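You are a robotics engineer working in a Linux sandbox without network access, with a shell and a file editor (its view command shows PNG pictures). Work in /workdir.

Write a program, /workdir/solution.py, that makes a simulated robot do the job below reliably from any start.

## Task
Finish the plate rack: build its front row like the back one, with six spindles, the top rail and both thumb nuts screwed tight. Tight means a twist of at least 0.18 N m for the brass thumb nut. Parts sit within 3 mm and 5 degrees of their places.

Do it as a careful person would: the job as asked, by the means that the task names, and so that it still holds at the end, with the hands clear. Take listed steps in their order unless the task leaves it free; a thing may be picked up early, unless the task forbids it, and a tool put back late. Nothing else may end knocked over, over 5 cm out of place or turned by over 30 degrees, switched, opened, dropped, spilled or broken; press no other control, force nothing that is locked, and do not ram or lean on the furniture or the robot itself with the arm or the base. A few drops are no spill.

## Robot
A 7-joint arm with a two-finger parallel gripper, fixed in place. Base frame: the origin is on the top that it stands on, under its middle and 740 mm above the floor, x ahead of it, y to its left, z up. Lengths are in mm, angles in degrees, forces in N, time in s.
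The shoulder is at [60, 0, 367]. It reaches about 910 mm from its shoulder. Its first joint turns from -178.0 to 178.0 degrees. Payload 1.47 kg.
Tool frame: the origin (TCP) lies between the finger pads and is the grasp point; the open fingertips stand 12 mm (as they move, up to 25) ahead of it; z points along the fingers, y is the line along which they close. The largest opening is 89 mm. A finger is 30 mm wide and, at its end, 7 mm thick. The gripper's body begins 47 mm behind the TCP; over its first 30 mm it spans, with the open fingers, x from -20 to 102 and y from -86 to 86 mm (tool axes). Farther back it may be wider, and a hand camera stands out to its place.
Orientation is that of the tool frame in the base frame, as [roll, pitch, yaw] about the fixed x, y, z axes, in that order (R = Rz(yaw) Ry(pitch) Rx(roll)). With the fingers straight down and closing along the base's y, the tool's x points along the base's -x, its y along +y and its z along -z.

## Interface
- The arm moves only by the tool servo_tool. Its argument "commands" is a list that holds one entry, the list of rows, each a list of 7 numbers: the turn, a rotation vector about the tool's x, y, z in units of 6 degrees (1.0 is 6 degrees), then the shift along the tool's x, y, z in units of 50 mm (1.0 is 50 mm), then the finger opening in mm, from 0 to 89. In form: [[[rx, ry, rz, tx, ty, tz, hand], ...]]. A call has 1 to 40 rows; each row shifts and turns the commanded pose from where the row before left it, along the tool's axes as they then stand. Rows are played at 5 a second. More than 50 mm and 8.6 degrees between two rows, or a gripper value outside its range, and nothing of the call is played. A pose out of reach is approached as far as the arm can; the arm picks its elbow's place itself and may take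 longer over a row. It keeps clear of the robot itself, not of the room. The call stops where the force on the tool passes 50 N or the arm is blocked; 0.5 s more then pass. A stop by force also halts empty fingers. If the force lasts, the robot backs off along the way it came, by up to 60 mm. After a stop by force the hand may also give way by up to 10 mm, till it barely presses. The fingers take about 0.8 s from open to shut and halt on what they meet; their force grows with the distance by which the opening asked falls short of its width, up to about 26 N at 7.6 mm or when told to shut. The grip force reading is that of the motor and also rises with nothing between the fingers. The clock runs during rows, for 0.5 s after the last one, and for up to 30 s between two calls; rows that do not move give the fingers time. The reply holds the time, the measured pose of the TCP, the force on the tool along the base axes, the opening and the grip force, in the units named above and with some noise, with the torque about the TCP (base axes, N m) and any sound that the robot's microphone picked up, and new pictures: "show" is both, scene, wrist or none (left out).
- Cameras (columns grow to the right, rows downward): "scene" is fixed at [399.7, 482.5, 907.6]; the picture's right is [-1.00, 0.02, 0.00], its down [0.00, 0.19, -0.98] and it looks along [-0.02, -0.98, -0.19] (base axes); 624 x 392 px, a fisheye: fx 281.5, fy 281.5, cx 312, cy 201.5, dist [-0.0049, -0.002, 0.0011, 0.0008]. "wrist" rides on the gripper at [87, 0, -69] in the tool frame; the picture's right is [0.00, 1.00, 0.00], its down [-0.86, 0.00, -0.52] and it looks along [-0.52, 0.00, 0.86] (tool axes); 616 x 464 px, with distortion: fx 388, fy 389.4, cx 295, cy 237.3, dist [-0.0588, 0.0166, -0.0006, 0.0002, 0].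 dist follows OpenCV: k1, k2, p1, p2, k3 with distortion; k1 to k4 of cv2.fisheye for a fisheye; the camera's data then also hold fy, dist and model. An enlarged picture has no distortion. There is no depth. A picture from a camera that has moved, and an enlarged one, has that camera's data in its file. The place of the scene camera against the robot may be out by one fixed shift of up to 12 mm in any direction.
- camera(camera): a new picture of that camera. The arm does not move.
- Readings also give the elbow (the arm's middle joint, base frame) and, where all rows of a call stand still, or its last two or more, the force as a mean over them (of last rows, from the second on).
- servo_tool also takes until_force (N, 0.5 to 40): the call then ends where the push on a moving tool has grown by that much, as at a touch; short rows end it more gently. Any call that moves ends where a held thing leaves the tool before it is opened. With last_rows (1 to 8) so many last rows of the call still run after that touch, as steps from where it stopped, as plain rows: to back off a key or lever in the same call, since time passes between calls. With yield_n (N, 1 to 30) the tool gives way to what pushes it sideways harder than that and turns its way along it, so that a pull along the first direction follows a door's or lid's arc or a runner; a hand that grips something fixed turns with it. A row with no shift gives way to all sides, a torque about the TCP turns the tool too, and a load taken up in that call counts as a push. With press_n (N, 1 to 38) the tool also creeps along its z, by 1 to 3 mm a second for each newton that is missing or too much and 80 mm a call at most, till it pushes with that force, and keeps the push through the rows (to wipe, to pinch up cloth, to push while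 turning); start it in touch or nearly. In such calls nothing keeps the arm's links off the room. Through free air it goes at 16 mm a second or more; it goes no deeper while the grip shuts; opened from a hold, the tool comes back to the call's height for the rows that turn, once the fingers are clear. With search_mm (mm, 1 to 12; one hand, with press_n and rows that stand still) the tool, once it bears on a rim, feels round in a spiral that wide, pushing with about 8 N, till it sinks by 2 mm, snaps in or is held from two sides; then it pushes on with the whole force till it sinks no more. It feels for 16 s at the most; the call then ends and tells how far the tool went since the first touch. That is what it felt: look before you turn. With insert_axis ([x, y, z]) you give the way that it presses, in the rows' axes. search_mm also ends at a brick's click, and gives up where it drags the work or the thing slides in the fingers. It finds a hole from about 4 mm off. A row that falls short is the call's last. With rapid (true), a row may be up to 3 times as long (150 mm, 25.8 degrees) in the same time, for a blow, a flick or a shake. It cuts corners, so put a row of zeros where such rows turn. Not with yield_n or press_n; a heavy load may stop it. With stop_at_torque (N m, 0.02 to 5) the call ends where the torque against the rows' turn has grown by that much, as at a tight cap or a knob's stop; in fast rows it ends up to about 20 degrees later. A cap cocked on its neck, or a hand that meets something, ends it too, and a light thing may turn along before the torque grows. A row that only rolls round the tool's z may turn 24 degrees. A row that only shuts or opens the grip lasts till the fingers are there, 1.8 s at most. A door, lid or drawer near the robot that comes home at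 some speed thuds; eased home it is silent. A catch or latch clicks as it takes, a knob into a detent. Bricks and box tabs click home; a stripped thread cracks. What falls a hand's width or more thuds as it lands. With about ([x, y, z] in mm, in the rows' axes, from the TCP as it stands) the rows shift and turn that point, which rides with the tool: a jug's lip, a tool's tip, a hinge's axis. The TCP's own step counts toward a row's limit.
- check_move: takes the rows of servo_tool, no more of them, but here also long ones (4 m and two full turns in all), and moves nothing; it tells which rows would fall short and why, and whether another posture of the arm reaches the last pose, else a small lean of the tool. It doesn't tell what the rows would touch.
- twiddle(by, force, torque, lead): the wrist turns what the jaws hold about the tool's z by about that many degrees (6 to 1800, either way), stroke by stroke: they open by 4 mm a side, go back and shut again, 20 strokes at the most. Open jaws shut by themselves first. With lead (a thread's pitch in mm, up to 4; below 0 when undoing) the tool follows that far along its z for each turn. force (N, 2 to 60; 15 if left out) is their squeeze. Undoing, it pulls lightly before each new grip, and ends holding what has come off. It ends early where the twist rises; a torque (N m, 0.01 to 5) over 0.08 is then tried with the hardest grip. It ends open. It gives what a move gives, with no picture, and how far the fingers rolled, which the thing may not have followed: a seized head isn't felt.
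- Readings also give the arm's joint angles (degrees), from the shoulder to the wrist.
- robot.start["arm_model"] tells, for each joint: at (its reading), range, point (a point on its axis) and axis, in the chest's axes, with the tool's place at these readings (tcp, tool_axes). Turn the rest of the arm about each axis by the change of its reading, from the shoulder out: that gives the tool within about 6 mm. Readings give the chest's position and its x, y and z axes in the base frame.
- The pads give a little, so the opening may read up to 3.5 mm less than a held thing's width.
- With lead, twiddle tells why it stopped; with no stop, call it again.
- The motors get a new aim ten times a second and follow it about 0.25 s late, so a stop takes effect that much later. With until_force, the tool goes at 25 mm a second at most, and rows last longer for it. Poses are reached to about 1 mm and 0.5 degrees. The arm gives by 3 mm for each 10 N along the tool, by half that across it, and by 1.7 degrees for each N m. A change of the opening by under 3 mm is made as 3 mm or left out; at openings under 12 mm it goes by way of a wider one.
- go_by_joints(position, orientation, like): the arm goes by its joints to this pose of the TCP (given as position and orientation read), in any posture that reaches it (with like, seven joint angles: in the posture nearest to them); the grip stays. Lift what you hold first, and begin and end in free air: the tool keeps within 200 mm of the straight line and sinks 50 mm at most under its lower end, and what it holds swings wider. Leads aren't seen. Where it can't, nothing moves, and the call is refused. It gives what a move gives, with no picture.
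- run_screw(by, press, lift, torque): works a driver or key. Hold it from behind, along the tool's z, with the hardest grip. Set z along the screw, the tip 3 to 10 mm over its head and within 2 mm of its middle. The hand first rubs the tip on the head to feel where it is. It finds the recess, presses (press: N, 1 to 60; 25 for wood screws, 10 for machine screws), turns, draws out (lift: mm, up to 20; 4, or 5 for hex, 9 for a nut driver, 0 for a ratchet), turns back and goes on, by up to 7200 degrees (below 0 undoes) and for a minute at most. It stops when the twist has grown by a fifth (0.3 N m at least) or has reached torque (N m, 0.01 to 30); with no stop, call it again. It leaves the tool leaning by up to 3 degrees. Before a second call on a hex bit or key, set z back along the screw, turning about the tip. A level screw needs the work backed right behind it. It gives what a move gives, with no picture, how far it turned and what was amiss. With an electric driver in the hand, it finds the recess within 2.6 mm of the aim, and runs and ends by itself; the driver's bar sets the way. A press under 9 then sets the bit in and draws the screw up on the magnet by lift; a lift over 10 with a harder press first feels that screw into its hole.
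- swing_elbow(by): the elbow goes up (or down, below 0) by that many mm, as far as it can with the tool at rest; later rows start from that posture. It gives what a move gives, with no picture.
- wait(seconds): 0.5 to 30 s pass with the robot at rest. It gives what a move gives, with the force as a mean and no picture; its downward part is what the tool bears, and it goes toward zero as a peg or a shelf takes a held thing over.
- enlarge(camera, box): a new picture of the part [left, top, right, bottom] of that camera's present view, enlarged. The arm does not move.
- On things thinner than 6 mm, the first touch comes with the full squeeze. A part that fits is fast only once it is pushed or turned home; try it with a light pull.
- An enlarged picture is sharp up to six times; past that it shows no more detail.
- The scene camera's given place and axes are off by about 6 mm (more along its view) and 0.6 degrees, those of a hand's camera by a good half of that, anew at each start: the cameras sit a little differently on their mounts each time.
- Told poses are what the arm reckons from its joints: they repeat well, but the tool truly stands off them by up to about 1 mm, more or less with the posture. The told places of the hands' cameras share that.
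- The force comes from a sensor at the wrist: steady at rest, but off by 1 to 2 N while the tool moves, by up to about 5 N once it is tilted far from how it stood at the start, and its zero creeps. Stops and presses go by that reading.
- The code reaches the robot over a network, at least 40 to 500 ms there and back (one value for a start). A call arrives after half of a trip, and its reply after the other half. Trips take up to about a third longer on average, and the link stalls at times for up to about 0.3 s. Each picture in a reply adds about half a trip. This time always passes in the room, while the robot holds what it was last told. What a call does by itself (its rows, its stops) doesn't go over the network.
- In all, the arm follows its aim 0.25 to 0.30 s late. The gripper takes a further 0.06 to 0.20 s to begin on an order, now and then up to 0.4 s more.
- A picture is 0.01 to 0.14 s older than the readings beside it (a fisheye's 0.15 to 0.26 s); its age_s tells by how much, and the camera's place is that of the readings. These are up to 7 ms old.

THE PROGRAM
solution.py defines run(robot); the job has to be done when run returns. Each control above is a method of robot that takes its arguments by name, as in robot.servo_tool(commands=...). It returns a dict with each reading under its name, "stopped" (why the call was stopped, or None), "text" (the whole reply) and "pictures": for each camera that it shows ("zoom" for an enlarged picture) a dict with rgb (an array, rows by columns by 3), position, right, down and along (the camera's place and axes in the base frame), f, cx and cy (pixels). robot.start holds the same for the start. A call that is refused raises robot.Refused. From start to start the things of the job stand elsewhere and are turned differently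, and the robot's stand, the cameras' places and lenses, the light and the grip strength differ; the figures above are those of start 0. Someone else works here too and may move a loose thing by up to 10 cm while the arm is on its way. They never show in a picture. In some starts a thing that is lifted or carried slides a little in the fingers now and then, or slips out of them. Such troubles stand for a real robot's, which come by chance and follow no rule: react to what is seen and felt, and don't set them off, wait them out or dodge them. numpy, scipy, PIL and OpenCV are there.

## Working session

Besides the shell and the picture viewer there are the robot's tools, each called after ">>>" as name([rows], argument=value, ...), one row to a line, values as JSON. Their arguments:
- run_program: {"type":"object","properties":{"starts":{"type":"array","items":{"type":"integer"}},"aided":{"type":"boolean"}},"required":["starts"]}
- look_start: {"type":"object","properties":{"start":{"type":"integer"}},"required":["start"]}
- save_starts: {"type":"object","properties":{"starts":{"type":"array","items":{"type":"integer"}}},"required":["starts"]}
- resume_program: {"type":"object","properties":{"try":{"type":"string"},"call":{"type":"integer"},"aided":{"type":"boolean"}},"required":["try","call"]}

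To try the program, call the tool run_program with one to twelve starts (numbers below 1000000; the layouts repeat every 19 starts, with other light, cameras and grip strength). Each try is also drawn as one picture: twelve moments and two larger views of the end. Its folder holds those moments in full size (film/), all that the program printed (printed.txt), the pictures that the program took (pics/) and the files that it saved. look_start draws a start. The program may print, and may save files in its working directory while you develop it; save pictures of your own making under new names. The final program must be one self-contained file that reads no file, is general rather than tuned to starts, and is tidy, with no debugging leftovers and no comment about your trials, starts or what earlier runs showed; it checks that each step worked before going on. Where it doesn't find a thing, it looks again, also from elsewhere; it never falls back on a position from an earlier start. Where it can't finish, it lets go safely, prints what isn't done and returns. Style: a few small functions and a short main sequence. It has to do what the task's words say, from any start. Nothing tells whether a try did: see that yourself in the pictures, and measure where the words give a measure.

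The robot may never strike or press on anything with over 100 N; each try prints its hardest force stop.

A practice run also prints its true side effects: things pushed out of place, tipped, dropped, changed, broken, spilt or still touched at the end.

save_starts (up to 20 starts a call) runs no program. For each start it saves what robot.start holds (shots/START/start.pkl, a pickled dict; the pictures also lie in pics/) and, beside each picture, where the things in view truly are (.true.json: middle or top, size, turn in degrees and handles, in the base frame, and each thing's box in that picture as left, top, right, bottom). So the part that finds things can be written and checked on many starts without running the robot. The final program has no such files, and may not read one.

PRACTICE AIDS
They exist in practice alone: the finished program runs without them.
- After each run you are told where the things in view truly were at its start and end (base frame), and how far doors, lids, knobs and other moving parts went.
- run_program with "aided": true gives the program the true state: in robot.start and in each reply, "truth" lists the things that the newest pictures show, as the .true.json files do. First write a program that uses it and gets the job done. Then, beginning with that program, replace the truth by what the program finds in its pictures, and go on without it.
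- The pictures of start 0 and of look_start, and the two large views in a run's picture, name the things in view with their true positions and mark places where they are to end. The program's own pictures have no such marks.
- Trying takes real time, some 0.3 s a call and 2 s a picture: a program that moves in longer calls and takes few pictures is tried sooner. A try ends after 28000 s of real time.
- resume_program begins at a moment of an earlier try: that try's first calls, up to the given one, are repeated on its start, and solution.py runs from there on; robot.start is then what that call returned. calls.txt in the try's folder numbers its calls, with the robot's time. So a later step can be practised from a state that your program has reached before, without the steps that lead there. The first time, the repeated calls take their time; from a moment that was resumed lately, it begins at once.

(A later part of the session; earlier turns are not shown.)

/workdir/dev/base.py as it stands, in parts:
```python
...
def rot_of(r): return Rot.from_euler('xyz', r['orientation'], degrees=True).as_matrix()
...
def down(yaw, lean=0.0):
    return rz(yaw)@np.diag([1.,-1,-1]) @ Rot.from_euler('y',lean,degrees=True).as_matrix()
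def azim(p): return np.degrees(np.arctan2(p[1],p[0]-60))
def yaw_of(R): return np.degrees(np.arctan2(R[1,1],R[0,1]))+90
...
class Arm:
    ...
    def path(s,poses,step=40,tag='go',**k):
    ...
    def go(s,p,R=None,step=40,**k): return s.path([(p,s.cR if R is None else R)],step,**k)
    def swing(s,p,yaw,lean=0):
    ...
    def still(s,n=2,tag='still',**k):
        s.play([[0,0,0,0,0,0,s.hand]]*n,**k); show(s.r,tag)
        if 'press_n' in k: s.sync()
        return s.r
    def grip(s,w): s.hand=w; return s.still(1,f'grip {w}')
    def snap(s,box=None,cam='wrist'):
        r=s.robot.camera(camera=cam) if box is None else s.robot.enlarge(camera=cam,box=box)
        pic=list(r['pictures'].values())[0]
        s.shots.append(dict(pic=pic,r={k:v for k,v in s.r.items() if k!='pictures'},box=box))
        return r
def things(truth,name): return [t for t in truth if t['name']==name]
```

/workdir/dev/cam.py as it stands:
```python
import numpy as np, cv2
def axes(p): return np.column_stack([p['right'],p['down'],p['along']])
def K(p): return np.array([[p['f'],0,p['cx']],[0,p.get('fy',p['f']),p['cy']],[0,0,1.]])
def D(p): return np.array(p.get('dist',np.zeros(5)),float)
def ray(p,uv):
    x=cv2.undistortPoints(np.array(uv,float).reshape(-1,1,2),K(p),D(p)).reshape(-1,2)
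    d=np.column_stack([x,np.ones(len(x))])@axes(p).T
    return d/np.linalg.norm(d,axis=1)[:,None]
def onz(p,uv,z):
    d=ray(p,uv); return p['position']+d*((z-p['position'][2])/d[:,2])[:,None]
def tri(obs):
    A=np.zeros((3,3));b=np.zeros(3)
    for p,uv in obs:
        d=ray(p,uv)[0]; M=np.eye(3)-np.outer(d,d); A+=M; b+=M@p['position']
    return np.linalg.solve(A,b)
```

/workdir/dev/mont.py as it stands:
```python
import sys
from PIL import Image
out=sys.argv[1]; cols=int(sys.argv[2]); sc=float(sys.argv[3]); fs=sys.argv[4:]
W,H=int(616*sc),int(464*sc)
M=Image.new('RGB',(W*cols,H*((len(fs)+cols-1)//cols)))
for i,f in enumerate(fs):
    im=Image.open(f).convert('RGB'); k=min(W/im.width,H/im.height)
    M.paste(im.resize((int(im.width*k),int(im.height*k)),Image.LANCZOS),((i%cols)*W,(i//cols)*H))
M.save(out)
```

```bash
cd /workdir; cat dev/base.py > solution.py; cat >> solution.py <<'EOF'
def run(robot):
    a=Arm(robot)
    p=robot.start['pictures']['scene']
    P=np.array([400,-60,480.])
    for yaw,hand in ((90,45),(0,45),(90,89)):
        a.hand=hand; a.swing(P,yaw); a.still()
        d=P+[-30,0,130]-p['position']; c=np.array([d@p['right'],d@p['down'],d@p['along']]); th=np.arctan2(np.hypot(c[0],c[1]),c[2]); uv=np.array([p['cx'],p['cy']])+p['f']*th*c[:2]/np.hypot(c[0],c[1])
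        a.snap(cam='scene',box=[int(uv[0]-90),int(uv[1]-110),int(uv[0]+90),int(uv[1]+100)])
    pickle.dump(a.shots,open('shots.pkl','wb'))
EOF
```

```text
(no output)
```

>>> run_program(starts=[5])

```text
start 5: the program ran to its end; ended at 19 s after 9 calls; force stops 0; side effects: none; picture: runs/008_start5/film.png
truly, at the start (base frame, mm): plate rack middle [401.0, -331.0, 111.0], turned 180.0 degrees; maple spindle middle [641.0, -257.0, 100.0], turned 180.0 degrees; maple spindle middle [641.0, -327.0, 100.0], turned 180.0 degrees; maple spindle middle [641.0, -397.0, 100.0], turned 180.0 degrees; maple spindle middle [161.0, -255.0, 100.0], turned 180.0 degrees; maple spindle middle [161.0, -325.0, 100.0], turned 180.0 degrees; maple spindle middle [161.0, -395.0, 100.0], turned 180.0 degrees; walnut top rail middle [401.0, -176.0, 33.0], turned 180.0 degrees; brass thumb nut middle [641.0, -182.0, 22.0], turned 180.0 degrees; brass thumb nut middle [161.0, -180.0, 22.0], turned 180.0 degrees; plate rack kit board middle [401.0, -296.0, 19.0], turned 180.0 degrees
truly, at the end (base frame, mm): plate rack middle [401.0, -331.0, 111.0], turned 180.0 degrees; maple spindle middle [641.0, -257.0, 100.0], turned 180.0 degrees; maple spindle middle [641.0, -327.0, 100.0], turned 180.0 degrees; maple spindle middle [641.0, -397.0, 100.0], turned 180.0 degrees; maple spindle middle [161.0, -255.0, 100.0], turned 180.0 degrees; maple spindle middle [161.0, -325.0, 100.0], turned 180.0 degrees; maple spindle middle [161.0, -395.0, 100.0], turned 180.0 degrees; walnut top rail middle [401.0, -176.0, 33.0], turned 180.0 degrees; brass thumb nut middle [641.0, -182.0, 22.0], turned 180.0 degrees; brass thumb nut middle [161.0, -180.0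, 22.0], turned 180.0 degrees
swing [400. -60. 480.] 8.1 [400.2, -60.1, 480.8] [179.7, 0.2, 90.3] F [-0.1, 0.0, -0.1] [0.01, -0.01, 0.0] op 44.4 0.1  
   J [-8.5, -24.9, -1.1, 115.7, -0.6, 88.8, -99.7]
still 9.2 [400.2, -60.2, 480.6] [179.7, 0.2, 90.1] F [-0.1, -0.2, -0.1] [0.03, -0.01, 0.0] op 44.4 0.1  
swing [400. -60. 480.] 12.9 [400.2, -60.1, 480.4] [-180.0, 0.0, 0.1] F [-0.1, 0.2, 0.3] [0.0, -0.02, -0.01] op 44.4 0.1  
   J [-27.3, -25.4, 12.8, 115.4, 5.4, 89.4, -15.9]
still 14.0 [400.1, -60.5, 480.3] [-180.0, 0.0, 0.2] F [0.0, -0.2, 0.2] [0.03, 0.0, -0.01] op 44.4 0.1  
swing [400. -60. 480.] 17.7 [400.0, -60.9, 480.2] [-180.0, 0.0, 90.3] F [-0.3, 0.0, 0.3] [0.01, -0.05, 0.0] op 88.8 0.1  
   J [-8.5, -24.7, -1.2, 115.6, -0.5, 89.0, -99.9]
still 18.8 [400.1, -60.9, 480.2] [-180.0, 0.0, 90.2] F [-0.4, 0.0, 0.2] [0.01, -0.06, 0.0] op 88.8 0.1
```

```bash
cd /workdir; cat > dev/t2.py <<'EOF'
import pickle, sys,glob; sys.path.insert(0,'dev')
from cam import *; from base import *
S=pickle.load(open(sorted(glob.glob('runs/*/shots.pkl'))[-1],'rb'))
out=[]
for s in S:
    p=s['pic']; P=np.array(s['r']['position'])
    xs=np.arange(150,-200,-1/1.5); zs=np.arange(350,-40,-1/1.5)
    X,Z=np.meshgrid(xs,zs); Q=np.stack([X,0*X,Z],-1)+P-p['position']; c=Q@axes(p)
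    im=cv2.remap(p['rgb'],(p['cx']+p['f']*c[...,0]/c[...,2]).astype('f4'),(p['cy']+p['f']*c[...,1]/c[...,2]).astype('f4'),cv2.INTER_LINEAR)
    for x in range(-150,151,50): cv2.line(im,(int((150-x)*1.5),0),(int((150-x)*1.5),999),(255,0,0) if x==0 else (0,160,255),1)
    for z in range(0,351,50): cv2.line(im,(0,int((350-z)*1.5)),(999,int((350-z)*1.5)),(255,0,0) if z==0 else (0,160,255),1)
    out.append(im); print(s['r']['joint angles'])
cv2.imwrite('pics/m.png',np.hstack(out)[...,::-1])
EOF
python3 dev/t2.py
```

```text
[-8.5, -24.9, -1.1, 115.8, -0.6, 88.8, -99.6]
[-27.4, -25.4, 12.8, 115.5, 5.4, 89.4, -16.1]
[-8.6, -24.7, -1.2, 115.6, -0.5, 89.0, -99.8]
```

View /workdir/pics/m.png

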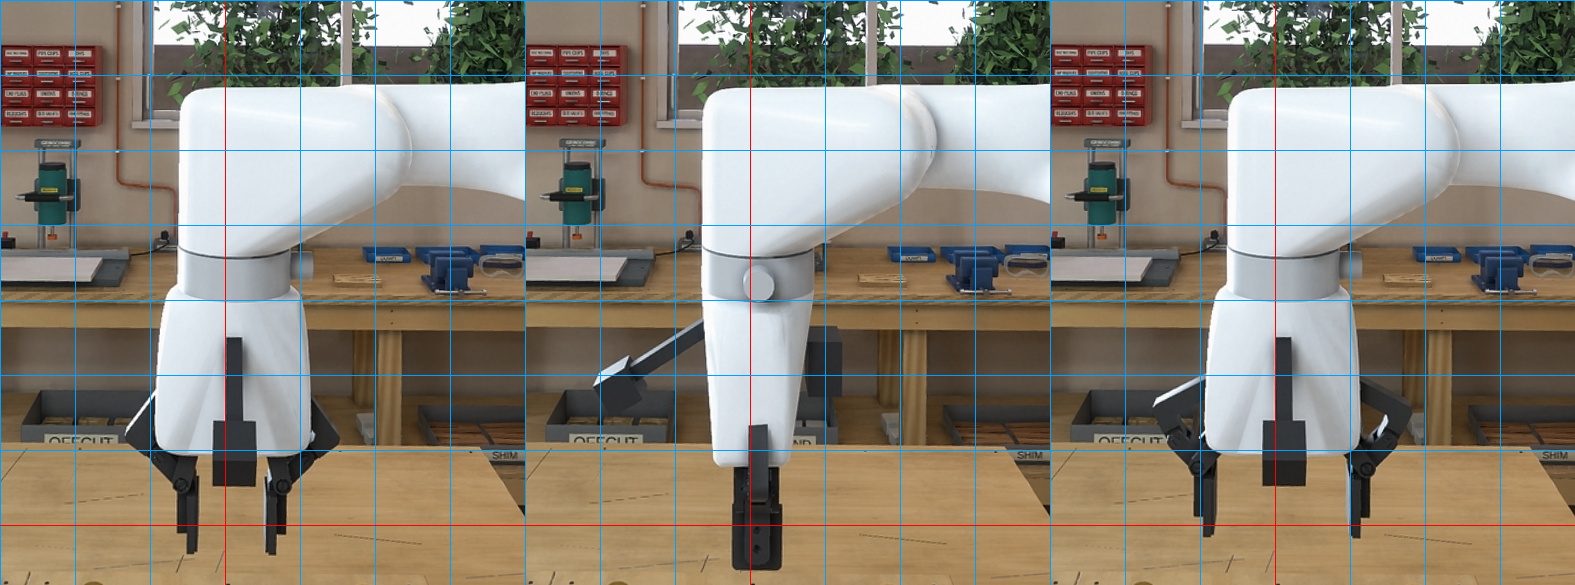

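```bash
cd /workdir; cat >> dev/base.py <<'EOF'
EYE=np.array([87,0,-69.])
def polar(r,t,z): return np.array([60+r*np.cos(np.radians(t)),r*np.sin(np.radians(t)),z])
def view(a,eye,yaw,lean):
    a.swing(eye-down(yaw,lean)@EYE,yaw,lean); a.still(); a.snap()
EOF
cat dev/base.py > solution.py; cat >> solution.py <<'EOF'
def run(robot):
    global show
    show=lambda r,t='':[print(t,v) for k,v in r.items() if 'reach' in k or (k=='stopped' and v)]
    a=Arm(robot); T=robot.start['truth']
    rack=things(T,'plate rack')[0]; o=np.array([*rack['centre'][:2],rack['foot_top_z'][0]])
    t=azim(a.p)
    a.go(polar(max(380,np.hypot(a.p[0]-60,a.p[1])),t,500))
    view(a,polar(480,t,620),t,31)
    t=azim(o); r=np.clip(np.hypot(o[0]-60,o[1]),390,520)
    for dy,lean in ((0,31),(100,31),(90,0),(45,15),(-45,15),(-90,0),(-100,31),(0,10)):
        R=down(t+dy); off=430*np.tan(np.radians(31-lean))*0.8
        view(a,polar(r,t,o[2]+430)+R[:,0]*off,t+dy,lean)
    pickle.dump(dict(shots=a.shots,truth=T),open('shots.pkl','wb'))
EOF
python3 -c "
import sys; sys.path.insert(0,'/workdir/dev')
from base import *
print(down(0,31), yaw_of(down(30,20)))"
```

```text
[[ 0.86  0.    0.52]
 [ 0.   -1.    0.  ]
 [ 0.52  0.   -0.86]] 29.999999999999993
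```

>>> run_program(starts=[0,8,9,13], aided=true)

```text
start 0: the program ran to its end; ended at 37 s after 28 calls; force stops 0; side effects: none; picture: runs/009_start0/film.png
truly, at the start (base frame, mm): plate rack middle [574.0, 78.0, 231.0], turned 90.0 degrees; maple spindle middle [648.0, -163.0, 220.0], turned 90.0 degrees; maple spindle middle [578.0, -162.0, 220.0], turned 90.0 degrees; maple spindle middle [508.0, -162.0, 220.0], turned 90.0 degrees; maple spindle middle [650.0, 317.0, 220.0], turned 90.0 degrees; maple spindle middle [580.0, 318.0, 220.0], turned 90.0 degrees; maple spindle middle [510.0, 318.0, 220.0], turned 90.0 degrees; walnut top rail middle [729.0, 77.0, 153.0], turned 90.0 degrees; brass thumb nut middle [723.0, -163.0, 142.0], turned 90.0 degrees; brass thumb nut middle [725.0, 317.0, 142.0], turned 90.0 degrees
truly, at the end (base frame, mm): plate rack middle [574.0, 78.0, 231.0], turned 90.0 degrees; maple spindle middle [648.0, -163.0, 220.0], turned 90.0 degrees; maple spindle middle [578.0, -162.0, 220.0], turned 90.0 degrees; maple spindle middle [508.0, -162.0, 220.0], turned 90.0 degrees; maple spindle middle [650.0, 317.0, 220.0], turned 90.0 degrees; maple spindle middle [580.0, 318.0, 220.0], turned 90.0 degrees; maple spindle middle [510.0, 318.0, 220.0], turned 90.0 degrees; walnut top rail middle [729.0, 77.0, 153.0], turned 90.0 degrees; brass thumb nut middle [723.0, -163.0, 142.0], turned 90.0 degrees; brass thumb nut middle [725.0, 317.0, 142.0], turned 90.0 degrees; plate rack kit board middle [609.0, 78.0, 139.0], turned 90.0 degrees
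   J [34.9, -31.0, 14.6, 125.7, 12.4, 53.9, -9.4]
   J [8.9, -22.1, -0.2, 129.1, -0.2, 42.1, 0.1]
   J [11.1, 22.9, -28.1, 70.2, 37.1, 106.1, -120.0]
   J [43.3, 15.2, -27.4, 71.8, 6.9, 94.4, -81.4]
   J [37.6, 5.6, -33.3, 90.4, 14.9, 75.7, -51.3]
   J [40.0, 5.4, -31.2, 90.6, -8.3, 74.5, 47.4]
   J [28.3, 17.7, -42.8, 71.3, 12.2, 95.5, 69.4]
   J [53.5, 24.6, -39.1, 72.0, -14.4, 97.9, 106.5]
   J [37.5, 15.3, -35.5, 78.2, 9.9, 79.4, -6.1]

start 8: the program ran to its end; ended at 42 s after 28 calls; force stops 0; side effects: none; picture: runs/009_start8/film.png
truly, at the start (base frame, mm): plate rack middle [350.0, 112.0, 111.0], turned -89.0 degrees; maple spindle middle [272.0, 351.0, 100.0], turned -89.0 degrees; maple spindle middle [342.0, 352.0, 100.0], turned -89.0 degrees; maple spindle middle [412.0, 353.0, 100.0], turned -89.0 degrees; maple spindle middle [279.0, -129.0, 100.0], turned -89.0 degrees; maple spindle middle [349.0, -128.0, 100.0], turned -89.0 degrees; maple spindle middle [419.0, -127.0, 100.0], turned -89.0 degrees; walnut top rail middle [195.0, 109.0, 33.0], turned -89.0 degrees; brass thumb nut middle [182.0, 330.0, 22.0], turned -5.0 degrees; brass thumb nut middle [204.0, -131.0, 22.0], turned -89.0 degrees
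truly, at the end (base frame, mm): plate rack middle [350.0, 112.0, 111.0], turned -89.0 degrees; maple spindle middle [272.0, 351.0, 100.0], turned -89.0 degrees; maple spindle middle [342.0, 352.0, 100.0], turned -89.0 degrees; maple spindle middle [412.0, 353.0, 100.0], turned -89.0 degrees; maple spindle middle [279.0, -129.0, 100.0], turned -89.0 degrees; maple spindle middle [349.0, -128.0, 100.0], turned -89.0 degrees; maple spindle middle [419.0, -127.0, 100.0], turned -89.0 degrees; walnut top rail middle [195.0, 109.0, 33.0], turned -89.0 degrees; brass thumb nut middle [182.0, 330.0, 22.0], turned -5.0 degrees; brass thumb nut middle [204.0, -131.0, 22.0], turned -89.0 degrees; plate rack kit board middle [315.0, 111.0, 19.0], turned -89.0 degrees
   J [-30.2, -30.2, 5.0, 126.1, 4.3, 52.9, -3.3]
   J [5.9, -49.3, 17.1, 164.7, 23.3, 33.6, -16.5]
   J [35.0, -3.5, -33.8, 120.1, 25.0, 80.3, -127.8]
   J [43.5, -13.6, -4.8, 123.1, -1.3, 70.3, -71.8]
   J [32.3, -20.2, -11.8, 135.7, 8.1, 53.7, -49.4]
   J [8.5, -20.2, 12.9, 135.4, -7.2, 53.9, 48.9]
   J [-2.5, -13.6, 5.7, 123.2, 1.7, 70.2, 71.2]
   J [6.1, -4.0, 34.9, 120.4, -25.0, 80.0, 127.7]
   J [19.6, -12.7, 1.5, 127.5, 0.6, 55.2, -0.3]

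start 9: the program ran to its end; ended at 36 s after 28 calls; force stops 0; side effects: none; picture: runs/009_start9/film.png
truly, at the start (base frame, mm): plate rack middle [430.0, -377.0, 111.0], turned -177.0 degrees; maple spindle middle [666.0, -291.0, 100.0], turned -177.0 degrees; maple spindle middle [670.0, -361.0, 100.0], turned -177.0 degrees; maple spindle middle [673.0, -431.0, 100.0], turned -177.0 degrees; maple spindle middle [187.0, -313.0, 100.0], turned -177.0 degrees; maple spindle middle [190.0, -383.0, 100.0], turned -177.0 degrees; maple spindle middle [193.0, -452.0, 100.0], turned -177.0 degrees; walnut top rail middle [423.0, -222.0, 33.0], turned -177.0 degrees; brass thumb nut middle [660.0, -202.0, 22.0], turned 35.0 degrees; brass thumb nut middle [183.0, -238.0, 22.0], turned -177.0 degrees; plate rack kit board middle [428.0, -342.0, 19.0], turned -177.0 degrees
truly, at the end (base frame, mm): plate rack middle [430.0, -377.0, 111.0], turned -177.0 degrees; maple spindle middle [666.0, -291.0, 100.0], turned -177.0 degrees; maple spindle middle [670.0, -361.0, 100.0], turned -177.0 degrees; maple spindle middle [673.0, -431.0, 100.0], turned -177.0 degrees; maple spindle middle [187.0, -313.0, 100.0], turned -177.0 degrees; maple spindle middle [190.0, -383.0, 100.0], turned -177.0 degrees; maple spindle middle [193.0, -452.0, 100.0], turned -177.0 degrees; walnut top rail middle [423.0, -222.0, 33.0], turned -177.0 degrees; brass thumb nut middle [660.0, -202.0, 22.0], turned 35.0 degrees; brass thumb nut middle [183.0, -238.0, 22.0], turned -177.0 degrees; plate rack kit board middle [428.0, -342.0, 19.0], turned -177.0 degrees
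   J [-47.8, -30.5, -11.3, 125.6, -9.5, 53.6, 7.2]
   J [-37.2, -15.8, -8.6, 143.9, -6.1, 20.9, 4.4]
   J [-29.5, 25.7, -41.4, 89.2, 41.8, 92.0, -131.5]
   J [3.9, 14.1, -41.4, 95.3, 9.5, 74.2, -83.5]
   J [-1.6, 8.1, -47.9, 108.6, 20.6, 57.6, -57.9]
   J [11.1, 9.7, -58.5, 109.6, -2.5, 54.4, 45.7]
   J [-6.3, 20.0, -61.8, 95.1, 18.3, 75.9, 64.3]
   J [19.8, 36.4, -65.8, 91.6, 2.8, 79.2, 101.9]
   J [-4.2, 17.1, -47.2, 98.4, 15.0, 60.6, -9.8]

start 13: the program ran to its end; ended at 37 s after 28 calls; force stops 0; side effects: none; picture: runs/009_start13/film.png
truly, at the start (base frame, mm): plate rack middle [589.0, 2.0, 111.0], turned -134.0 degrees; maple spindle middle [701.0, 227.0, 100.0], turned -134.0 degrees; maple spindle middle [751.0, 179.0, 100.0], turned -134.0 degrees; maple spindle middle [802.0, 130.0, 100.0], turned -134.0 degrees; maple spindle middle [369.0, -120.0, 100.0], turned -134.0 degrees; maple spindle middle [419.0, -168.0, 100.0], turned -134.0 degrees; maple spindle middle [470.0, -217.0, 100.0], turned -134.0 degrees; walnut top rail middle [477.0, 109.0, 33.0], turned -134.0 degrees; brass thumb nut middle [629.0, 288.0, 22.0], turned 123.0 degrees; brass thumb nut middle [315.0, -68.0, 22.0], turned -134.0 degrees
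truly, at the end (base frame, mm): plate rack middle [589.0, 2.0, 111.0], turned -134.0 degrees; maple spindle middle [701.0, 227.0, 100.0], turned -134.0 degrees; maple spindle middle [751.0, 179.0, 100.0], turned -134.0 degrees; maple spindle middle [802.0, 130.0, 100.0], turned -134.0 degrees; maple spindle middle [369.0, -120.0, 100.0], turned -134.0 degrees; maple spindle middle [419.0, -168.0, 100.0], turned -134.0 degrees; maple spindle middle [470.0, -217.0, 100.0], turned -134.0 degrees; walnut top rail middle [477.0, 109.0, 33.0], turned -134.0 degrees; brass thumb nut middle [629.0, 288.0, 22.0], turned 123.0 degrees; brass thumb nut middle [315.0, -68.0, 22.0], turned -134.0 degrees; plate rack kit board middle [564.0, 26.0, 19.0], turned -134.0 degrees
   J [24.3, -32.6, 21.5, 125.3, 18.9, 55.3, -14.0]
   J [-6.9, -15.6, 7.3, 143.7, 5.1, 21.0, -3.8]
   J [-0.4, 21.7, -19.3, 89.8, 33.7, 87.4, -126.7]
   J [25.0, 11.0, -13.2, 95.8, 2.7, 73.2, -78.7]
   J [17.6, 5.7, -19.6, 109.3, 15.6, 55.9, -54.8]
   J [22.3, 5.9, -21.6, 109.3, -10.2, 55.1, 50.9]
   J [16.5, 12.9, -33.0, 95.4, 7.6, 73.8, 71.8]
   J [38.8, 22.6, -27.6, 90.9, -18.5, 81.4, 116.5]
   J [17.7, 13.1, -19.6, 98.7, 5.5, 59.0, -3.7]
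```

```bash
cd /workdir; python3 dev/mont.py pics/m.png 5 0.6 $(ls runs/009_start0/pics/*wrist.png) $(ls runs/009_start8/pics/*wrist.png| head -5)
```

```text
(no output)
```

View /workdir/pics/m.png

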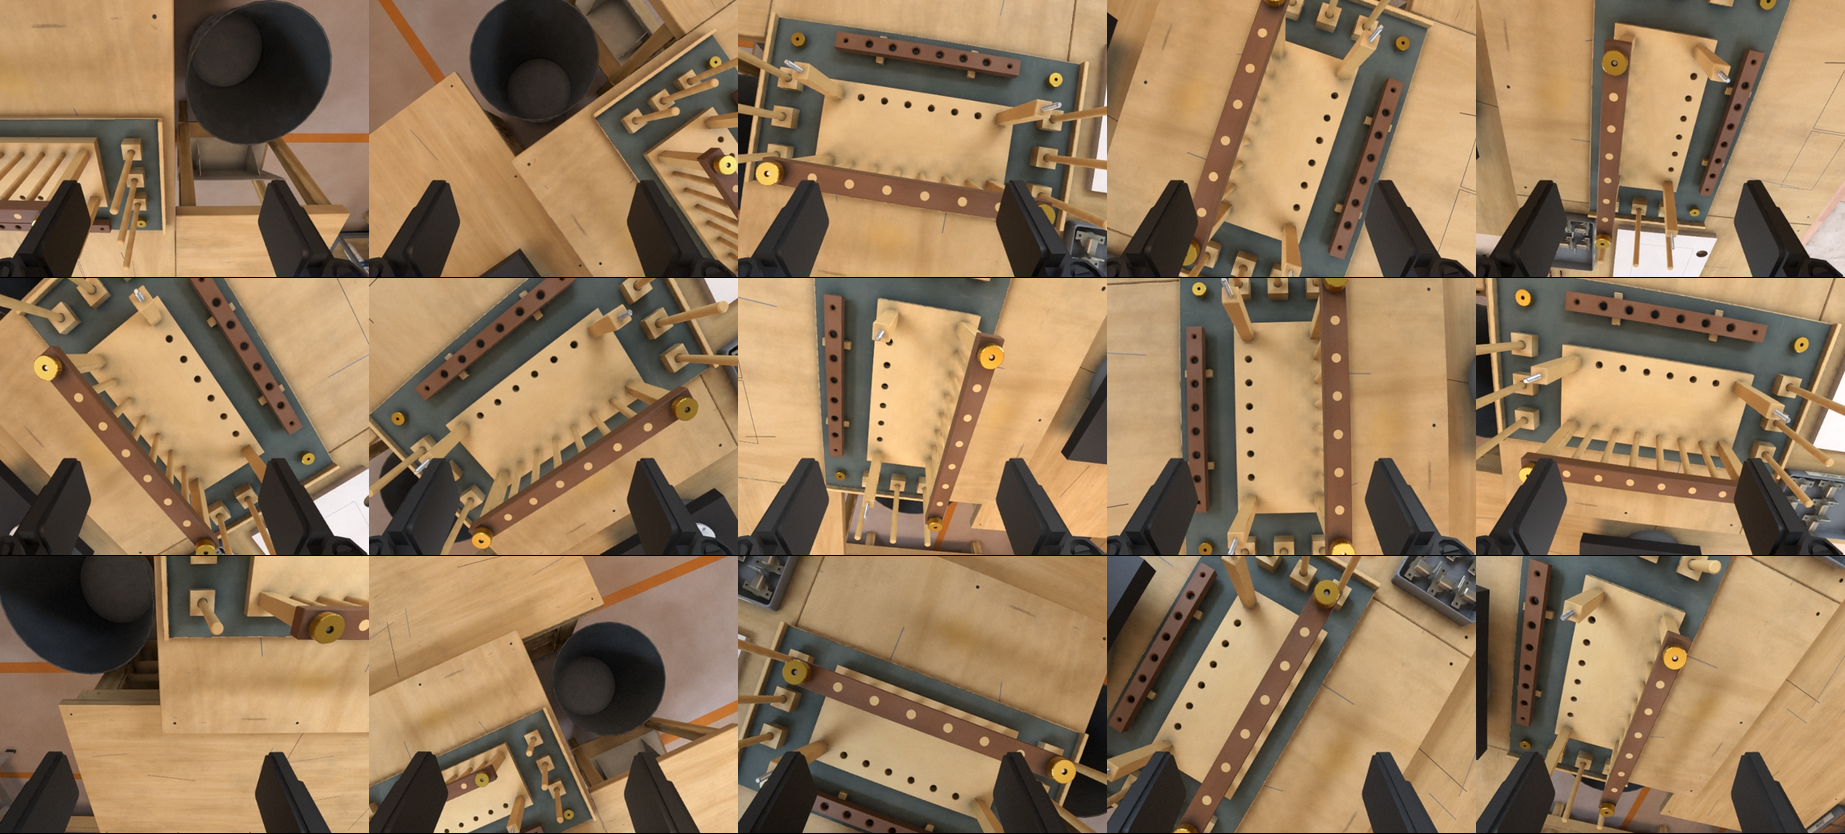

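```bash
cd /workdir; cat > dev/vis.py <<'EOF'
import numpy as np, cv2
from scipy import ndimage
from scipy.optimize import least_squares
from scipy.spatial import cKDTree
from scipy.spatial.transform import Rotation as Rot
UP=np.array([0,0,1.0])
def rz(a): return Rot.from_euler('z',a,degrees=True).as_matrix()
ROW=np.arange(-105,106,42.)
HOLES=np.array([[u,-60,17] for u in ROW]); DOTS=np.array([[u,60,178] for u in ROW])
class View:
    def __init__(s,pic,fix=np.zeros(6)):
        s.pic=pic; s.rgb=pic['rgb'].astype('f4')
        s.K=np.array([[pic['f'],0,pic['cx']],[0,pic.get('fy',pic['f']),pic['cy']],[0,0,1.]]); s.D=np.array(pic.get('dist',np.zeros(5)),float)
        s.told=np.array(pic['position'],float),Rot.from_matrix(np.column_stack([pic['right'],pic['down'],pic['along']])).as_matrix()
        s.correct(fix)
        s.light=np.log(s.rgb@np.array([.5,.4,.1],'f4')+12)
    def correct(s,fix):
        p,R=s.told; s.p=p+R@fix[:3]; s.R=R@Rot.from_rotvec(fix[3:],degrees=True).as_matrix()
    def project(s,P):
        c=(np.asarray(P)-s.p)@s.R; z=np.maximum(c[...,2],1e-3); x,y=np.clip(c[...,0]/z,-2,2),np.clip(c[...,1]/z,-2,2)
        k1,k2,p1,p2,k3=s.D; r2=x*x+y*y; g=1+r2*(k1+r2*(k2+r2*k3))
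        return np.stack([s.K[0,0]*(x*g+2*p1*x*y+p2*(r2+2*x*x))+s.K[0,2],s.K[1,1]*(y*g+p1*(r2+2*y*y)+2*p2*x*y)+s.K[1,2]],-1)
    def rays(s,uv):
        x=cv2.undistortPoints(np.array(uv,float).reshape(-1,1,2),s.K,s.D).reshape(-1,2)
        return np.column_stack([x,np.ones(len(x))])@s.R.T
    def at_height(s,uv,z):
        d=s.rays(uv); return s.p+d*((z-s.p[2])/d[:,2])[:,None]
    def sample(s,img,P):
        uv=s.project(P).astype('f4'); flat=uv.reshape(-1,uv.shape[-2],2) if uv.ndim>1 else uv[None,None]
        out=cv2.remap(img,flat,None,cv2.INTER_LINEAR,borderMode=cv2.BORDER_REPLICATE)
        return out.reshape(uv.shape[:-1]+img.shape[2:])
    def sees(s,P,margin=4):
        uv=s.project(P); h,w=s.light.shape
        return (uv[...,0]>margin)&(uv[...,0]<w-margin)&(uv[...,1]>margin)&(uv[...,1]<h-margin)

def blobs(view,sign):
    sig=2*1.3**np.arange(8); resp=[]
    for s in sig:
        g=cv2.GaussianBlur(view.light*-sign,(0,0),s)
        xx,yy,xy=(cv2.Sobel(g,-1,a,b,ksize=3)/4 for a,b in((2,0),(0,2),(1,1)))
        resp.append(s*s*((xx+yy)/2-np.hypot((xx-yy)/2,xy)))
    resp=np.array(resp)
    k,v,u=np.nonzero((resp==ndimage.maximum_filter(resp,(5,7,7)))&(resp>0.05))
    best=np.argsort(-resp[k,v,u])[:120]
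    return np.column_stack([u,v])[best].astype(float),sig[k][best]*1.41
def rows_of(view,uv,size):
    if len(uv)<5: return []
    d=view.rays(uv); g=d[:,:2]/np.maximum(-d[:,2:],0.05); tree=cKDTree(g)
    i,j=np.triu_indices(len(g),1); h=210/np.maximum(np.linalg.norm(g[i]-g[j],axis=1),1e-6)
    mm=size/view.K[0,0]/np.maximum(-d[:,2],.05)
    miss=tree.query(g[i,None]+np.linspace(0,1,6)[1:5,None]*(g[j]-g[i])[:,None])[0]*h[:,None]
    ok=((miss<3).sum(1)>=3)&(h>90)&(h<900)&(np.abs(mm[i]*h-6.5)<3.5)&(np.abs(mm[j]*h-6.5)<3.5)
    return [(view.p+hh*np.append(g[a],-1),view.p+hh*np.append(g[b],-1)) for a,b,hh in zip(i[ok],j[ok],h[ok])]
def place(pose,P): return pose[:3]+np.asarray(P,float)@rz(pose[3]).T
def spot_rack(view):
    found={-1:blobs(view,-1),1:blobs(view,1)}
    best=(0,None)
    for sign,marks in((-1,HOLES),(1,DOTS)):
        for a,b in rows_of(view,*found[sign]):
            for d in (b-a,a-b):
                yaw=np.degrees(np.arctan2(d[1],d[0])); pose=np.append((a+b)/2-rz(yaw)@marks.mean(0),yaw)
                n=0
                for s,m in((-1,HOLES),(1,DOTS)):
                    P=place(pose,m)
                    if len(found[s][0]) and P[0,2]<view.p[2]-50:
                        n+=np.sum(np.maximum(0,1-(cKDTree(view.at_height(found[s][0],P[0,2])).query(P)[0]/12)**2))
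                if n>best[0]: best=(n,pose)
    return best

def find_disc(view,centre,radius,sign,reach=8,axes=np.eye(3)):
    """centre of a dark (sign -1) or light disc lying in the plane through centre"""
    step=0.5; n=int((reach+1.6*radius)/step); t=np.arange(-n,n+1)*step
    flat=np.stack(np.meshgrid(t,t),-1)
    patch=view.sample(view.light,centre+flat@axes[:,:2].T)*sign
    m=int(1.5*radius/step); rr=np.hypot(*np.meshgrid(*[np.arange(-m,m+1)*step]*2))
    inner,ring=(rr<0.9*radius).astype('f4'),((rr>1.1*radius)&(rr<1.45*radius)).astype('f4')
    score=cv2.filter2D(patch,-1,inner/inner.sum()-ring/ring.sum())
    score[np.hypot(flat[...,0],flat[...,1])>reach]=-9
    c=flat[np.unravel_index(score.argmax(),score.shape)]
    ang=np.linspace(0,2*np.pi,40,endpoint=False); dirs=np.column_stack([np.cos(ang),np.sin(ang)]); rad=np.linspace(0.55,1.45,37)*radius
    for _ in range(2):
        prof=view.sample(view.light,centre+(c+dirs[:,None]*rad[:,None])@axes[:,:2].T)*sign
        fall=-ndimage.gaussian_filter1d(prof,2,axis=1,order=1,mode='nearest')
        w=np.maximum(fall-0.6*fall.max(1,keepdims=True),1e-9); r=w@rad/w.sum(1)
        A=np.column_stack([dirs,np.ones(len(r))]); wt=np.ones(len(r))
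        for _ in range(5):
            x=np.linalg.lstsq(A*wt[:,None],r*wt,rcond=None)[0]; e=r-A@x; wt=1/np.sqrt(1+(e/0.25)**2)
        c=c+x[:2]
    drop=prof[:,:8].mean(1)-prof[:,-8:].mean(1)
    P=centre+axes[:,:2]@c
    good=np.mean((np.abs(e)<0.7)&(drop>0.2))>0.8 and abs(x[2]/radius-1)<0.18 and view.sees(P+radius*dirs@axes[:,:2].T,2).all()
    return (P if good else None),x[2],np.median(drop)
EOF
cat > dev/t3.py <<'EOF'
import pickle, sys,glob,json,time; sys.path.insert(0,'dev')
from vis import *
np.set_printoptions(precision=2,suppress=True,linewidth=170)
for s in range(19):
    d=pickle.load(open(f'shots/{s}/start.pkl','rb')); t=time.time()
    n,pose=spot_rack(View(d['pictures']['wrist']))
    rk=[t for c in('scene','wrist') for t in json.load(open(f'shots/{s}/pics/000_{c}.true.json'))['things'] if t['name']=='plate rack'][0]
    print(s,round(n,1),None if pose is None else pose-[*rk['centre'][:2],rk['foot_top_z'][0],rk['yaw']],round(time.time()-t,2))
for f in sorted(glob.glob('runs/009*/shots.pkl')):
    D=pickle.load(open(f,'rb')); rk=[t for t in D['truth'] if t['name']=='plate rack'][0]
    print(f,[round(float(spot_rack(View(s['pic']))[0]),1) for s in D['shots']])
EOF
python3 dev/t3.py
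```

```text
0 0 None 0.27
1 6.4 [ 1.59  4.19  0.6  -0.28] 0.23
2 6.0 [110.65  -4.05   5.86 179.76] 0.23
3 0 None 0.21
4 5.7 [  11.66  -89.99  -10.5  -179.91] 0.21
5 11.8 [-1.16 -1.95 -0.19 -0.49] 0.22
6 11.7 [ 7.32  0.45 -1.84 -0.63] 0.22
7 11.6 [-9.11  2.48 -0.72 -0.29] 0.21
8 5.0 [ 121.62 -131.84   13.93    0.3 ] 0.19
9 11.6 [-0.68 -0.88 -8.55 -0.46] 0.22
10 11.6 [-0.77 -0.84  0.02 -0.36] 0.21
11 7.6 [   7.04  122.58    1.05 -180.23] 0.21
12 0 None 0.21
13 6.3 [-68.21  69.2    3.65   1.05] 0.21
14 10.7 [ 1.41  0.8   1.52 -0.34] 0.22
15 6.3 [-130.84  -94.38  137.78  -15.49] 0.21
16 8.7 [ -6.88  -6.35   5.3  181.25] 0.21
17 0 None 0.21
18 6.0 [-0.03  2.23 -3.48 -0.66] 0.23
runs/009_start0/shots.pkl [6.0, 11.8, 12.0, 11.8, 12.0, 12.0, 11.8, 12.0, 12.0]
runs/009_start13/shots.pkl [0.0, 11.8, 11.9, 11.9, 12.0, 12.0, 11.9, 10.9, 12.0]
runs/009_start8/shots.pkl [7.7, 11.9, 12.0, 11.9, 11.9, 11.8, 11.5, 11.9, 10.6]
runs/009_start9/shots.pkl [11.9, 12.0, 12.0, 11.7, 11.9, 11.9, 11.7, 11.0, 11.7]
```

```bash
cd /workdir; cat > dev/t4.py <<'EOF'
import pickle, sys,glob,json,time; sys.path.insert(0,'dev')
from vis import *
from base import rot_of
np.set_printoptions(precision=2,suppress=True,linewidth=170)
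M=Rot.from_euler('xyz',[-31.15,0,90],degrees=True).as_matrix()
for f in sorted(glob.glob('runs/009*/shots.pkl')):
    D=pickle.load(open(f,'rb')); rk=[t for t in D['truth'] if t['name']=='plate rack'][0]
    sp=[np.array(t['centre']) for t in D['truth'] if t['name']=='maple spindle']; d=np.mean(sp[3:],0)-np.mean(sp[:3],0)
    tr=np.array([*rk['centre'][:2],rk['foot_top_z'][0],np.degrees(np.arctan2(d[1],d[0]))])
    V=[];obs=[];rad={-1:[],1:[]}
    for s in D['shots'][1:]:
        v=View(s['pic']); n,pose=spot_rack(v); v.r=s['r']; V.append(v)
        for k,(m,sg) in enumerate([(h,-1) for h in HOLES]+[(h,1) for h in DOTS]):
            P,r,c=find_disc(v,place(pose,m),6.5 if sg<0 else 6,sg)
            if P is not None: obs.append((len(V)-1,k,v.project(P))); rad[sg].append((r,c))
    print(f,len(obs),np.median(rad[-1],0),np.median(rad[1],0))
    off=np.array([v.told[0]-v.r['position']-rot_of(v.r)@[87,0,-69.2] for v in V]); print(' cam-reading',off.mean(0),off.std(0))
    for mode in 'AB':
      if mode=='B':
        for v in V: R=v.told[1]@M.T; v.told=(np.array(v.r['position'])+R@[87,0,-69.2],v.told[1])
      for free in (0,1):
        def res(x):
            for v in V: v.correct(x[:6])
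            g=x[10:]*free
            marks=np.vstack([HOLES,DOTS+[0,g[0],g[1]]])*[1+g[2]/105,1,1]
            P=place(x[6:10],marks)
            return np.concatenate([(V[i].project(P[k])-uv)*np.linalg.norm(P[k]-V[i].p)/388 for i,k,uv in obs]+[x[:6]*0.02,x[10:]*0.01])
        r=least_squares(res,np.r_[np.zeros(6),pose,0,0,0],loss='soft_l1',f_scale=0.5)
        print('  ',mode,'rms %.2f'%np.sqrt(np.mean(r.fun**2)),'fix',r.x[:6],'err',(r.x[6:10]-tr+180)%360-180,'geo',r.x[10:])
EOF
python3 dev/t4.py
```

```text
runs/009_start0/shots.pkl 92 [5.67 1.26] [5.26 0.56]
 cam-reading [ 0.96  0.18 -0.04] [0.13 0.21 0.11]
   A rms 0.50 fix [ 1.68  3.85 -2.79  0.35 -0.07  0.13] err [ 1.4  -0.03  1.45  0.01] geo [0. 0. 0.]
   A rms 0.13 fix [ 1.61  2.21 -0.75  0.08 -0.06  0.11] err [ 0.8  -0.    4.81  0.03] geo [-0.52 -5.09 -0.48]
   B rms 0.50 fix [ 1.75  4.13 -2.94  0.36 -0.08  0.13] err [ 0.38 -0.28  1.65  0.01] geo [0. 0. 0.]
   B rms 0.13 fix [ 1.69  2.45 -1.3   0.08 -0.07  0.14] err [-0.15 -0.26  4.93  0.  ] geo [-0.37 -4.89 -0.35]
runs/009_start13/shots.pkl 94 [5.72 1.23] [5.23 0.6 ]
 cam-reading [-0.96 -0.35 -0.  ] [0.19 0.34 0.23]
   A rms 0.52 fix [-0.4   1.85 -3.34 -0.01 -0.17  0.28] err [-1.42  0.64  1.31  0.13] geo [0. 0. 0.]
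   A rms 0.12 fix [-0.1  -0.63 -3.16 -0.45 -0.22  0.28] err [-1.25  0.49  5.11  0.14] geo [ 0.13 -4.81 -0.08]
   B rms 0.52 fix [-0.43  2.1  -3.37 -0.03 -0.16  0.29] err [-0.59  0.91  1.49  0.13] geo [0. 0. 0.]
   B rms 0.12 fix [-0.08 -0.43 -2.03 -0.48 -0.22  0.29] err [-0.32  0.63  5.35  0.13] geo [-0.19 -5.3  -0.37]
runs/009_start8/shots.pkl 94 [5.75 1.26] [5.2  0.56]
 cam-reading [-1.01 -0.39 -0.11] [0.15 0.25 0.2 ]
   A rms 0.60 fix [ 4.33 -1.31  4.71  0.44  0.08 -0.22] err [-0.84  0.21  1.2   0.17] geo [0. 0. 0.]
   A rms 0.25 fix [ 4.75 -3.9   6.12  0.01  0.01 -0.16] err [0.02 0.45 4.38 0.03] geo [-0.43 -4.74 -0.53]
   B rms 0.60 fix [ 4.44 -1.11  5.03  0.45  0.08 -0.17] err [0.13 0.28 1.1  0.13] geo [0. 0. 0.]
   B rms 0.24 fix [ 4.87 -3.72  7.14  0.02  0.   -0.09] err [ 1.21  0.59  4.34 -0.04] geo [-0.65 -5.   -0.74]
runs/009_start9/shots.pkl 89 [5.53 1.19] [5.27 0.57]
 cam-reading [ 0.77 -0.91 -0.31] [0.29 0.34 0.23]
   A rms 0.48 fix [-1.03  7.07 -7.09  0.31  0.29 -0.1 ] err [ 0.57 -0.03  0.87  0.02] geo [0. 0. 0.]
   A rms 0.12 fix [-0.72  4.91 -5.79 -0.07  0.24 -0.06] err [ 0.56 -0.46  4.62 -0.  ] geo [-0.3  -5.01 -0.4 ]
   B rms 0.49 fix [-0.76  6.55 -7.28  0.3   0.25 -0.05] err [-0.05  0.69  1.28 -0.03] geo [0. 0. 0.]
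   B rms 0.13 fix [-0.52  4.38 -7.79 -0.08  0.21 -0.02] err [-0.08  0.51  4.76 -0.04] geo [ 0.3  -4.36  0.13]
```

```bash
cd /workdir; cat dev/base.py > solution.py; cat >> solution.py <<'EOF'
def run(robot):
    a=Arm(robot); a.hand=40
    nut=lambda: [(t['centre'],t['yaw'],t['tilt']) for t in a.r.get('truth',[]) if 'nut' in t['name']]
    a.swing([269,167,270],0); a.go([259,167,150]); a.go([229,167,110]); a.go([199,167,80])
    a.go([199,167,45],step=10); a.still()
    a.grip(0); a.go([199,167,80]); a.go([229,167,110]); a.go([259,167,150]); a.go([269,167,280])
    S=np.array([290.4,259.3,0])
    a.go(S+[0,0,280]); a.go(S+[0,0,250]);a.still(); a.snap([200,220,400,370]); print(nut())
    for d in (3,2,1,0):
        a.go(S+[d,0,243]); a.go(S+[d,0,225],step=0.7,until_force=3,tag=f'stud {d}'); a.still(show='wrist'); print(nut())
        if d in (3,0): a.snap([200,220,400,370])
        a.still(press_n=6,tag='press',show='wrist'); print(nut())
        if d: a.go(a.cp+UP*8)
    pickle.dump(a.shots,open('shots.pkl','wb'))
    for i in range(4):
        r=robot.twiddle(by=1800,lead=1.25,torque=0.25); a.r=r; show(r,'tw'); print(r['stopped'])
        a.r=a.snap([200,220,400,370]);  print(nut()); a.r=r
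    print(r['text'])
    pickle.dump(a.shots,open('shots.pkl','wb'))
EOF
```

```text
(no output)
```

>>> resume_program(try="runs/005_start6", call=140, aided=true)

```text
start 6: the program ran to its end; ended at 481 s after 44 calls; force stops 0; side effects: none; picture: runs/010_start6/film.png
truly, at the start (base frame, mm): plate rack middle [351.0, 406.0, 111.0], turned -90.0 degrees; maple spindle middle [277.0, 646.0, 100.0], turned -90.0 degrees; maple spindle middle [347.0, 646.0, 100.0], turned -90.0 degrees; maple spindle middle [417.0, 646.0, 100.0], turned -90.0 degrees; maple spindle middle [274.0, 166.0, 100.0], turned -90.0 degrees; maple spindle middle [344.0, 166.0, 100.0], turned -90.0 degrees; maple spindle middle [414.0, 166.0, 100.0], turned -90.0 degrees; walnut top rail middle [196.0, 407.0, 33.0], turned -90.0 degrees; brass thumb nut middle [202.0, 647.0, 22.0], turned -90.0 degrees; brass thumb nut middle [199.0, 167.0, 22.0], turned -90.0 degrees; plate rack kit board middle [316.0, 406.0, 19.0], turned -90.0 degrees
truly, at the end (base frame, mm): plate rack middle [350.0, 406.0, 111.0], turned -91.0 degrees; maple spindle middle [417.0, 645.0, 100.0], turned -90.0 degrees; maple spindle middle [289.0, 302.0, 104.0], turned -96.0 degrees; maple spindle middle [289.0, 343.0, 104.0], turned -78.0 degrees; maple spindle middle [290.0, 386.0, 104.0], turned -90.0 degrees; walnut top rail middle [290.0, 406.0, 183.0], turned -91.0 degrees; brass thumb nut middle [289.0, 260.0, 200.0], turned -106.0 degrees; plate rack kit board middle [316.0, 406.0, 19.0], turned -90.0 degrees
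88.7 [291.0, 259.2, 233.7] [180.0, 0.2, 0.1] F [0.7, -0.5, -0.8] [0.05, 0.14, -0.02] op 25.2 28.3  
[([291.0, 405.0, 183.0], -90.0, 0), ([290.0, 259.0, 208.0], -90.0, 3)]
go [291.  259.2 241.7] 290.2 [290.9, 259.0, 242.4] [180.0, 0.2, 0.1] F [0.8, -0.3, -0.9] [0.06, 0.12, -0.02] op 25.2 27.3  
go [290.4 259.3 243. ] 291.3 [290.8, 259.0, 242.8] [180.0, 0.2, 0.1] F [0.9, -0.6, -0.8] [0.1, 0.14, -0.01] op 25.2 27.7  
stud 0 [290.4 259.3 225. ] 295.7 [290.6, 258.9, 232.1] [180.0, 0.2, 0.1] F [1.0, -0.3, -2.9] [0.04, 0.12, -0.02] op 25.2 27.5 stopped in row 17: the force on the tool 
still 297.0 [290.5, 258.9, 232.1] [180.0, 0.2, 0.1] F [0.7, -0.2, -3.0] [0.03, 0.08, -0.02] op 25.2 28.3  
[([291.0, 405.0, 183.0], -90.0, 0), ([290.0, 259.0, 206.0], -90.0, 0)]
press 299.1 [290.6, 258.9, 232.1] [180.0, 0.3, 0.1] F [-1.5, -1.6, 8.6] [-0.01, 0.17, -0.02] op 25.2 27.6  
[([291.0, 405.0, 183.0], -90.0, 0), ([290.0, 259.0, 206.0], -90.0, 0)]
tw 359.4 [290.1, 258.8, 229.7] [-179.4, 0.3, 10.1] F [0.8, -0.6, -0.2] [0.1, 0.13, -0.02] op 38.4 0.0  {'fingers rolled': '890.0', 'strokes': '6'}
None
[([291.0, 406.0, 183.0], -90.0, 0), ([290.0, 259.0, 204.0], 100.0, 0)]
tw 420.2 [289.0, 259.1, 226.9] [-179.3, -0.5, 9.1] F [0.6, -0.7, -0.1] [0.1, 0.09, -0.03] op 38.4 0.1  {'fingers rolled': '900.0', 'strokes': '6'}
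None
[([290.0, 406.0, 183.0], -91.0, 0), ([289.0, 260.0, 201.0], -80.0, 0)]
tw 464.9 [287.9, 259.7, 225.5] [179.1, 0.2, 162.0] F [1.1, -0.6, -0.3] [0.08, 0.16, -0.03] op 38.4 0.1 the twist at the wrist rose to the torqu {'fingers rolled': '363.0', 'strokes': '5'}
the twist at the wrist rose to the torque asked for
[([290.0, 406.0, 183.0], -91.0, 0), ([289.0, 260.0, 200.0], -106.0, 0)]
tw 479.9 [288.2, 259.9, 225.4] [179.5, -0.2, 128.5] F [0.7, -0.5, -0.4] [0.08, 0.11, -0.03] op 38.4 0.1 the twist at the wrist rose to the torqu {'fingers rolled': '29.0', 'strokes': '2'}
the twist at the wrist rose to the torque asked for
[([290.0, 406.0, 183.0], -91.0, 0), ([289.0, 260.0, 200.0], -106.0, 0)]
time_s: 479.9
position: [288.2, 259.9, 225.4]
orientation: [179.5, -0.2, 128.5]
ft_force: [0.7, -0.5, -0.4]
mean force: [0.84, -0.5, -0.54]
ft_torque: [0.08, 0.11, -0.03]
opening: 38.4
finger_force: 0.1
joint angles: [109.6, 32.4, -79.2, 123.2, -140.6, -56.5, 59.7]
elbow: [53.0, 173.0, 609.1]
chest position: [-0.2, -0.1, 367.2]
chest axes: [[1.0, 0.0, 0.0], [0.0, 1.0, 0.0], [0.0, 0.0, 1.0]]
fingers rolled: 29.0
strokes: 2
stopped: the twist at the wrist rose to the torque asked for
```

```bash
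cd /workdir; d=$(ls -d runs/*/ | tail -1); grep -vE "^(go|swing|   J)" $d/printed.txt | head -24 | cut -c1-200; python3 dev/mont.py pics/m.png 4 0.6 $(ls $d/pics/*zoom.png)
```

```text
still 253.1 [199.5, 166.5, 45.2] [180.0, 0.2, 0.1] F [0.7, -0.3, -0.1] [0.06, 0.11, -0.03] op 40.4 0.2  
grip 0 254.6 [199.5, 166.4, 45.1] [180.0, 0.2, 0.1] F [0.8, -0.3, 0.0] [0.06, 0.11, -0.02] op 25.2 28.1  
still 265.7 [290.9, 259.5, 250.1] [180.0, 0.2, 0.1] F [0.4, -0.2, -0.6] [0.05, 0.07, -0.02] op 25.2 27.9  
[([291.0, 405.0, 183.0], -90.0, 0), ([291.0, 260.0, 224.0], -90.0, 0)]
stud 3 [293.4 259.3 225. ] 270.2 [293.9, 259.8, 239.2] [180.0, 0.2, 0.1] F [0.5, -0.3, 0.5] [0.07, 0.09, -0.02] op 25.2 28.5 stopped in row 9: the force on the tool  
still 271.6 [293.9, 259.8, 239.2] [180.0, 0.2, 0.1] F [0.8, -0.1, 0.2] [0.03, 0.13, -0.02] op 25.2 28.3  
[([291.0, 405.0, 183.0], -90.0, 0), ([294.0, 260.0, 213.0], -90.0, 0)]
press 273.9 [294.0, 259.7, 239.0] [180.0, 0.3, 0.1] F [-0.7, -0.8, 7.0] [0.01, 0.15, -0.02] op 25.2 28.1  
[([291.0, 405.0, 183.0], -90.0, 0), ([294.0, 260.0, 213.0], -90.0, 0)]
stud 2 [292.4 259.3 225. ] 278.1 [292.4, 259.3, 239.1] [180.0, 0.2, 0.1] F [0.5, 0.0, 0.5] [0.1, 0.1, -0.02] op 25.2 27.9 stopped in row 3: the force on the tool  
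still 279.4 [292.4, 259.3, 239.1] [180.0, 0.2, 0.1] F [0.6, -0.5, 0.4] [0.17, 0.1, -0.03] op 25.2 27.6  
[([291.0, 405.0, 183.0], -90.0, 0), ([292.0, 260.0, 213.0], -90.0, 0)]
press 280.9 [292.5, 259.2, 238.9] [180.0, 0.3, 0.1] F [-0.5, -0.9, 7.0] [0.05, 0.17, -0.02] op 25.2 27.5  
[([291.0, 405.0, 183.0], -90.0, 0), ([292.0, 259.0, 213.0], -90.0, 0)]
stud 1 [291.4 259.3 225. ] 285.8 [290.9, 259.4, 237.7] [180.0, 0.2, 0.1] F [0.7, -0.4, 0.0] [0.04, 0.16, -0.02] op 25.2 27.9 stopped in row 7: the force on the tool  
still 287.1 [290.9, 259.4, 237.7] [180.0, 0.2, 0.1] F [0.8, -0.2, -0.2] [0.02, 0.18, -0.02] op 25.2 27.9  
[([291.0, 405.0, 183.0], -90.0, 0), ([291.0, 259.0, 212.0], -90.0, 0)]
press 288.7 [291.0, 259.2, 233.7] [180.0, 0.2, 0.1] F [0.7, -0.5, -0.8] [0.05, 0.14, -0.02] op 25.2 28.3  
[([291.0, 405.0, 183.0], -90.0, 0), ([290.0, 259.0, 208.0], -90.0, 3)]
stud 0 [290.4 259.3 225. ] 295.7 [290.6, 258.9, 232.1] [180.0, 0.2, 0.1] F [1.0, -0.3, -2.9] [0.04, 0.12, -0.02] op 25.2 27.5 stopped in row 17: the force on the tool 
still 297.0 [290.5, 258.9, 232.1] [180.0, 0.2, 0.1] F [0.7, -0.2, -3.0] [0.03, 0.08, -0.02] op 25.2 28.3  
[([291.0, 405.0, 183.0], -90.0, 0), ([290.0, 259.0, 206.0], -90.0, 0)]
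press 299.1 [290.6, 258.9, 232.1] [180.0, 0.3, 0.1] F [-1.5, -1.6, 8.6] [-0.01, 0.17, -0.02] op 25.2 27.6  
[([291.0, 405.0, 183.0], -90.0, 0), ([290.0, 259.0, 206.0], -90.0, 0)]
```

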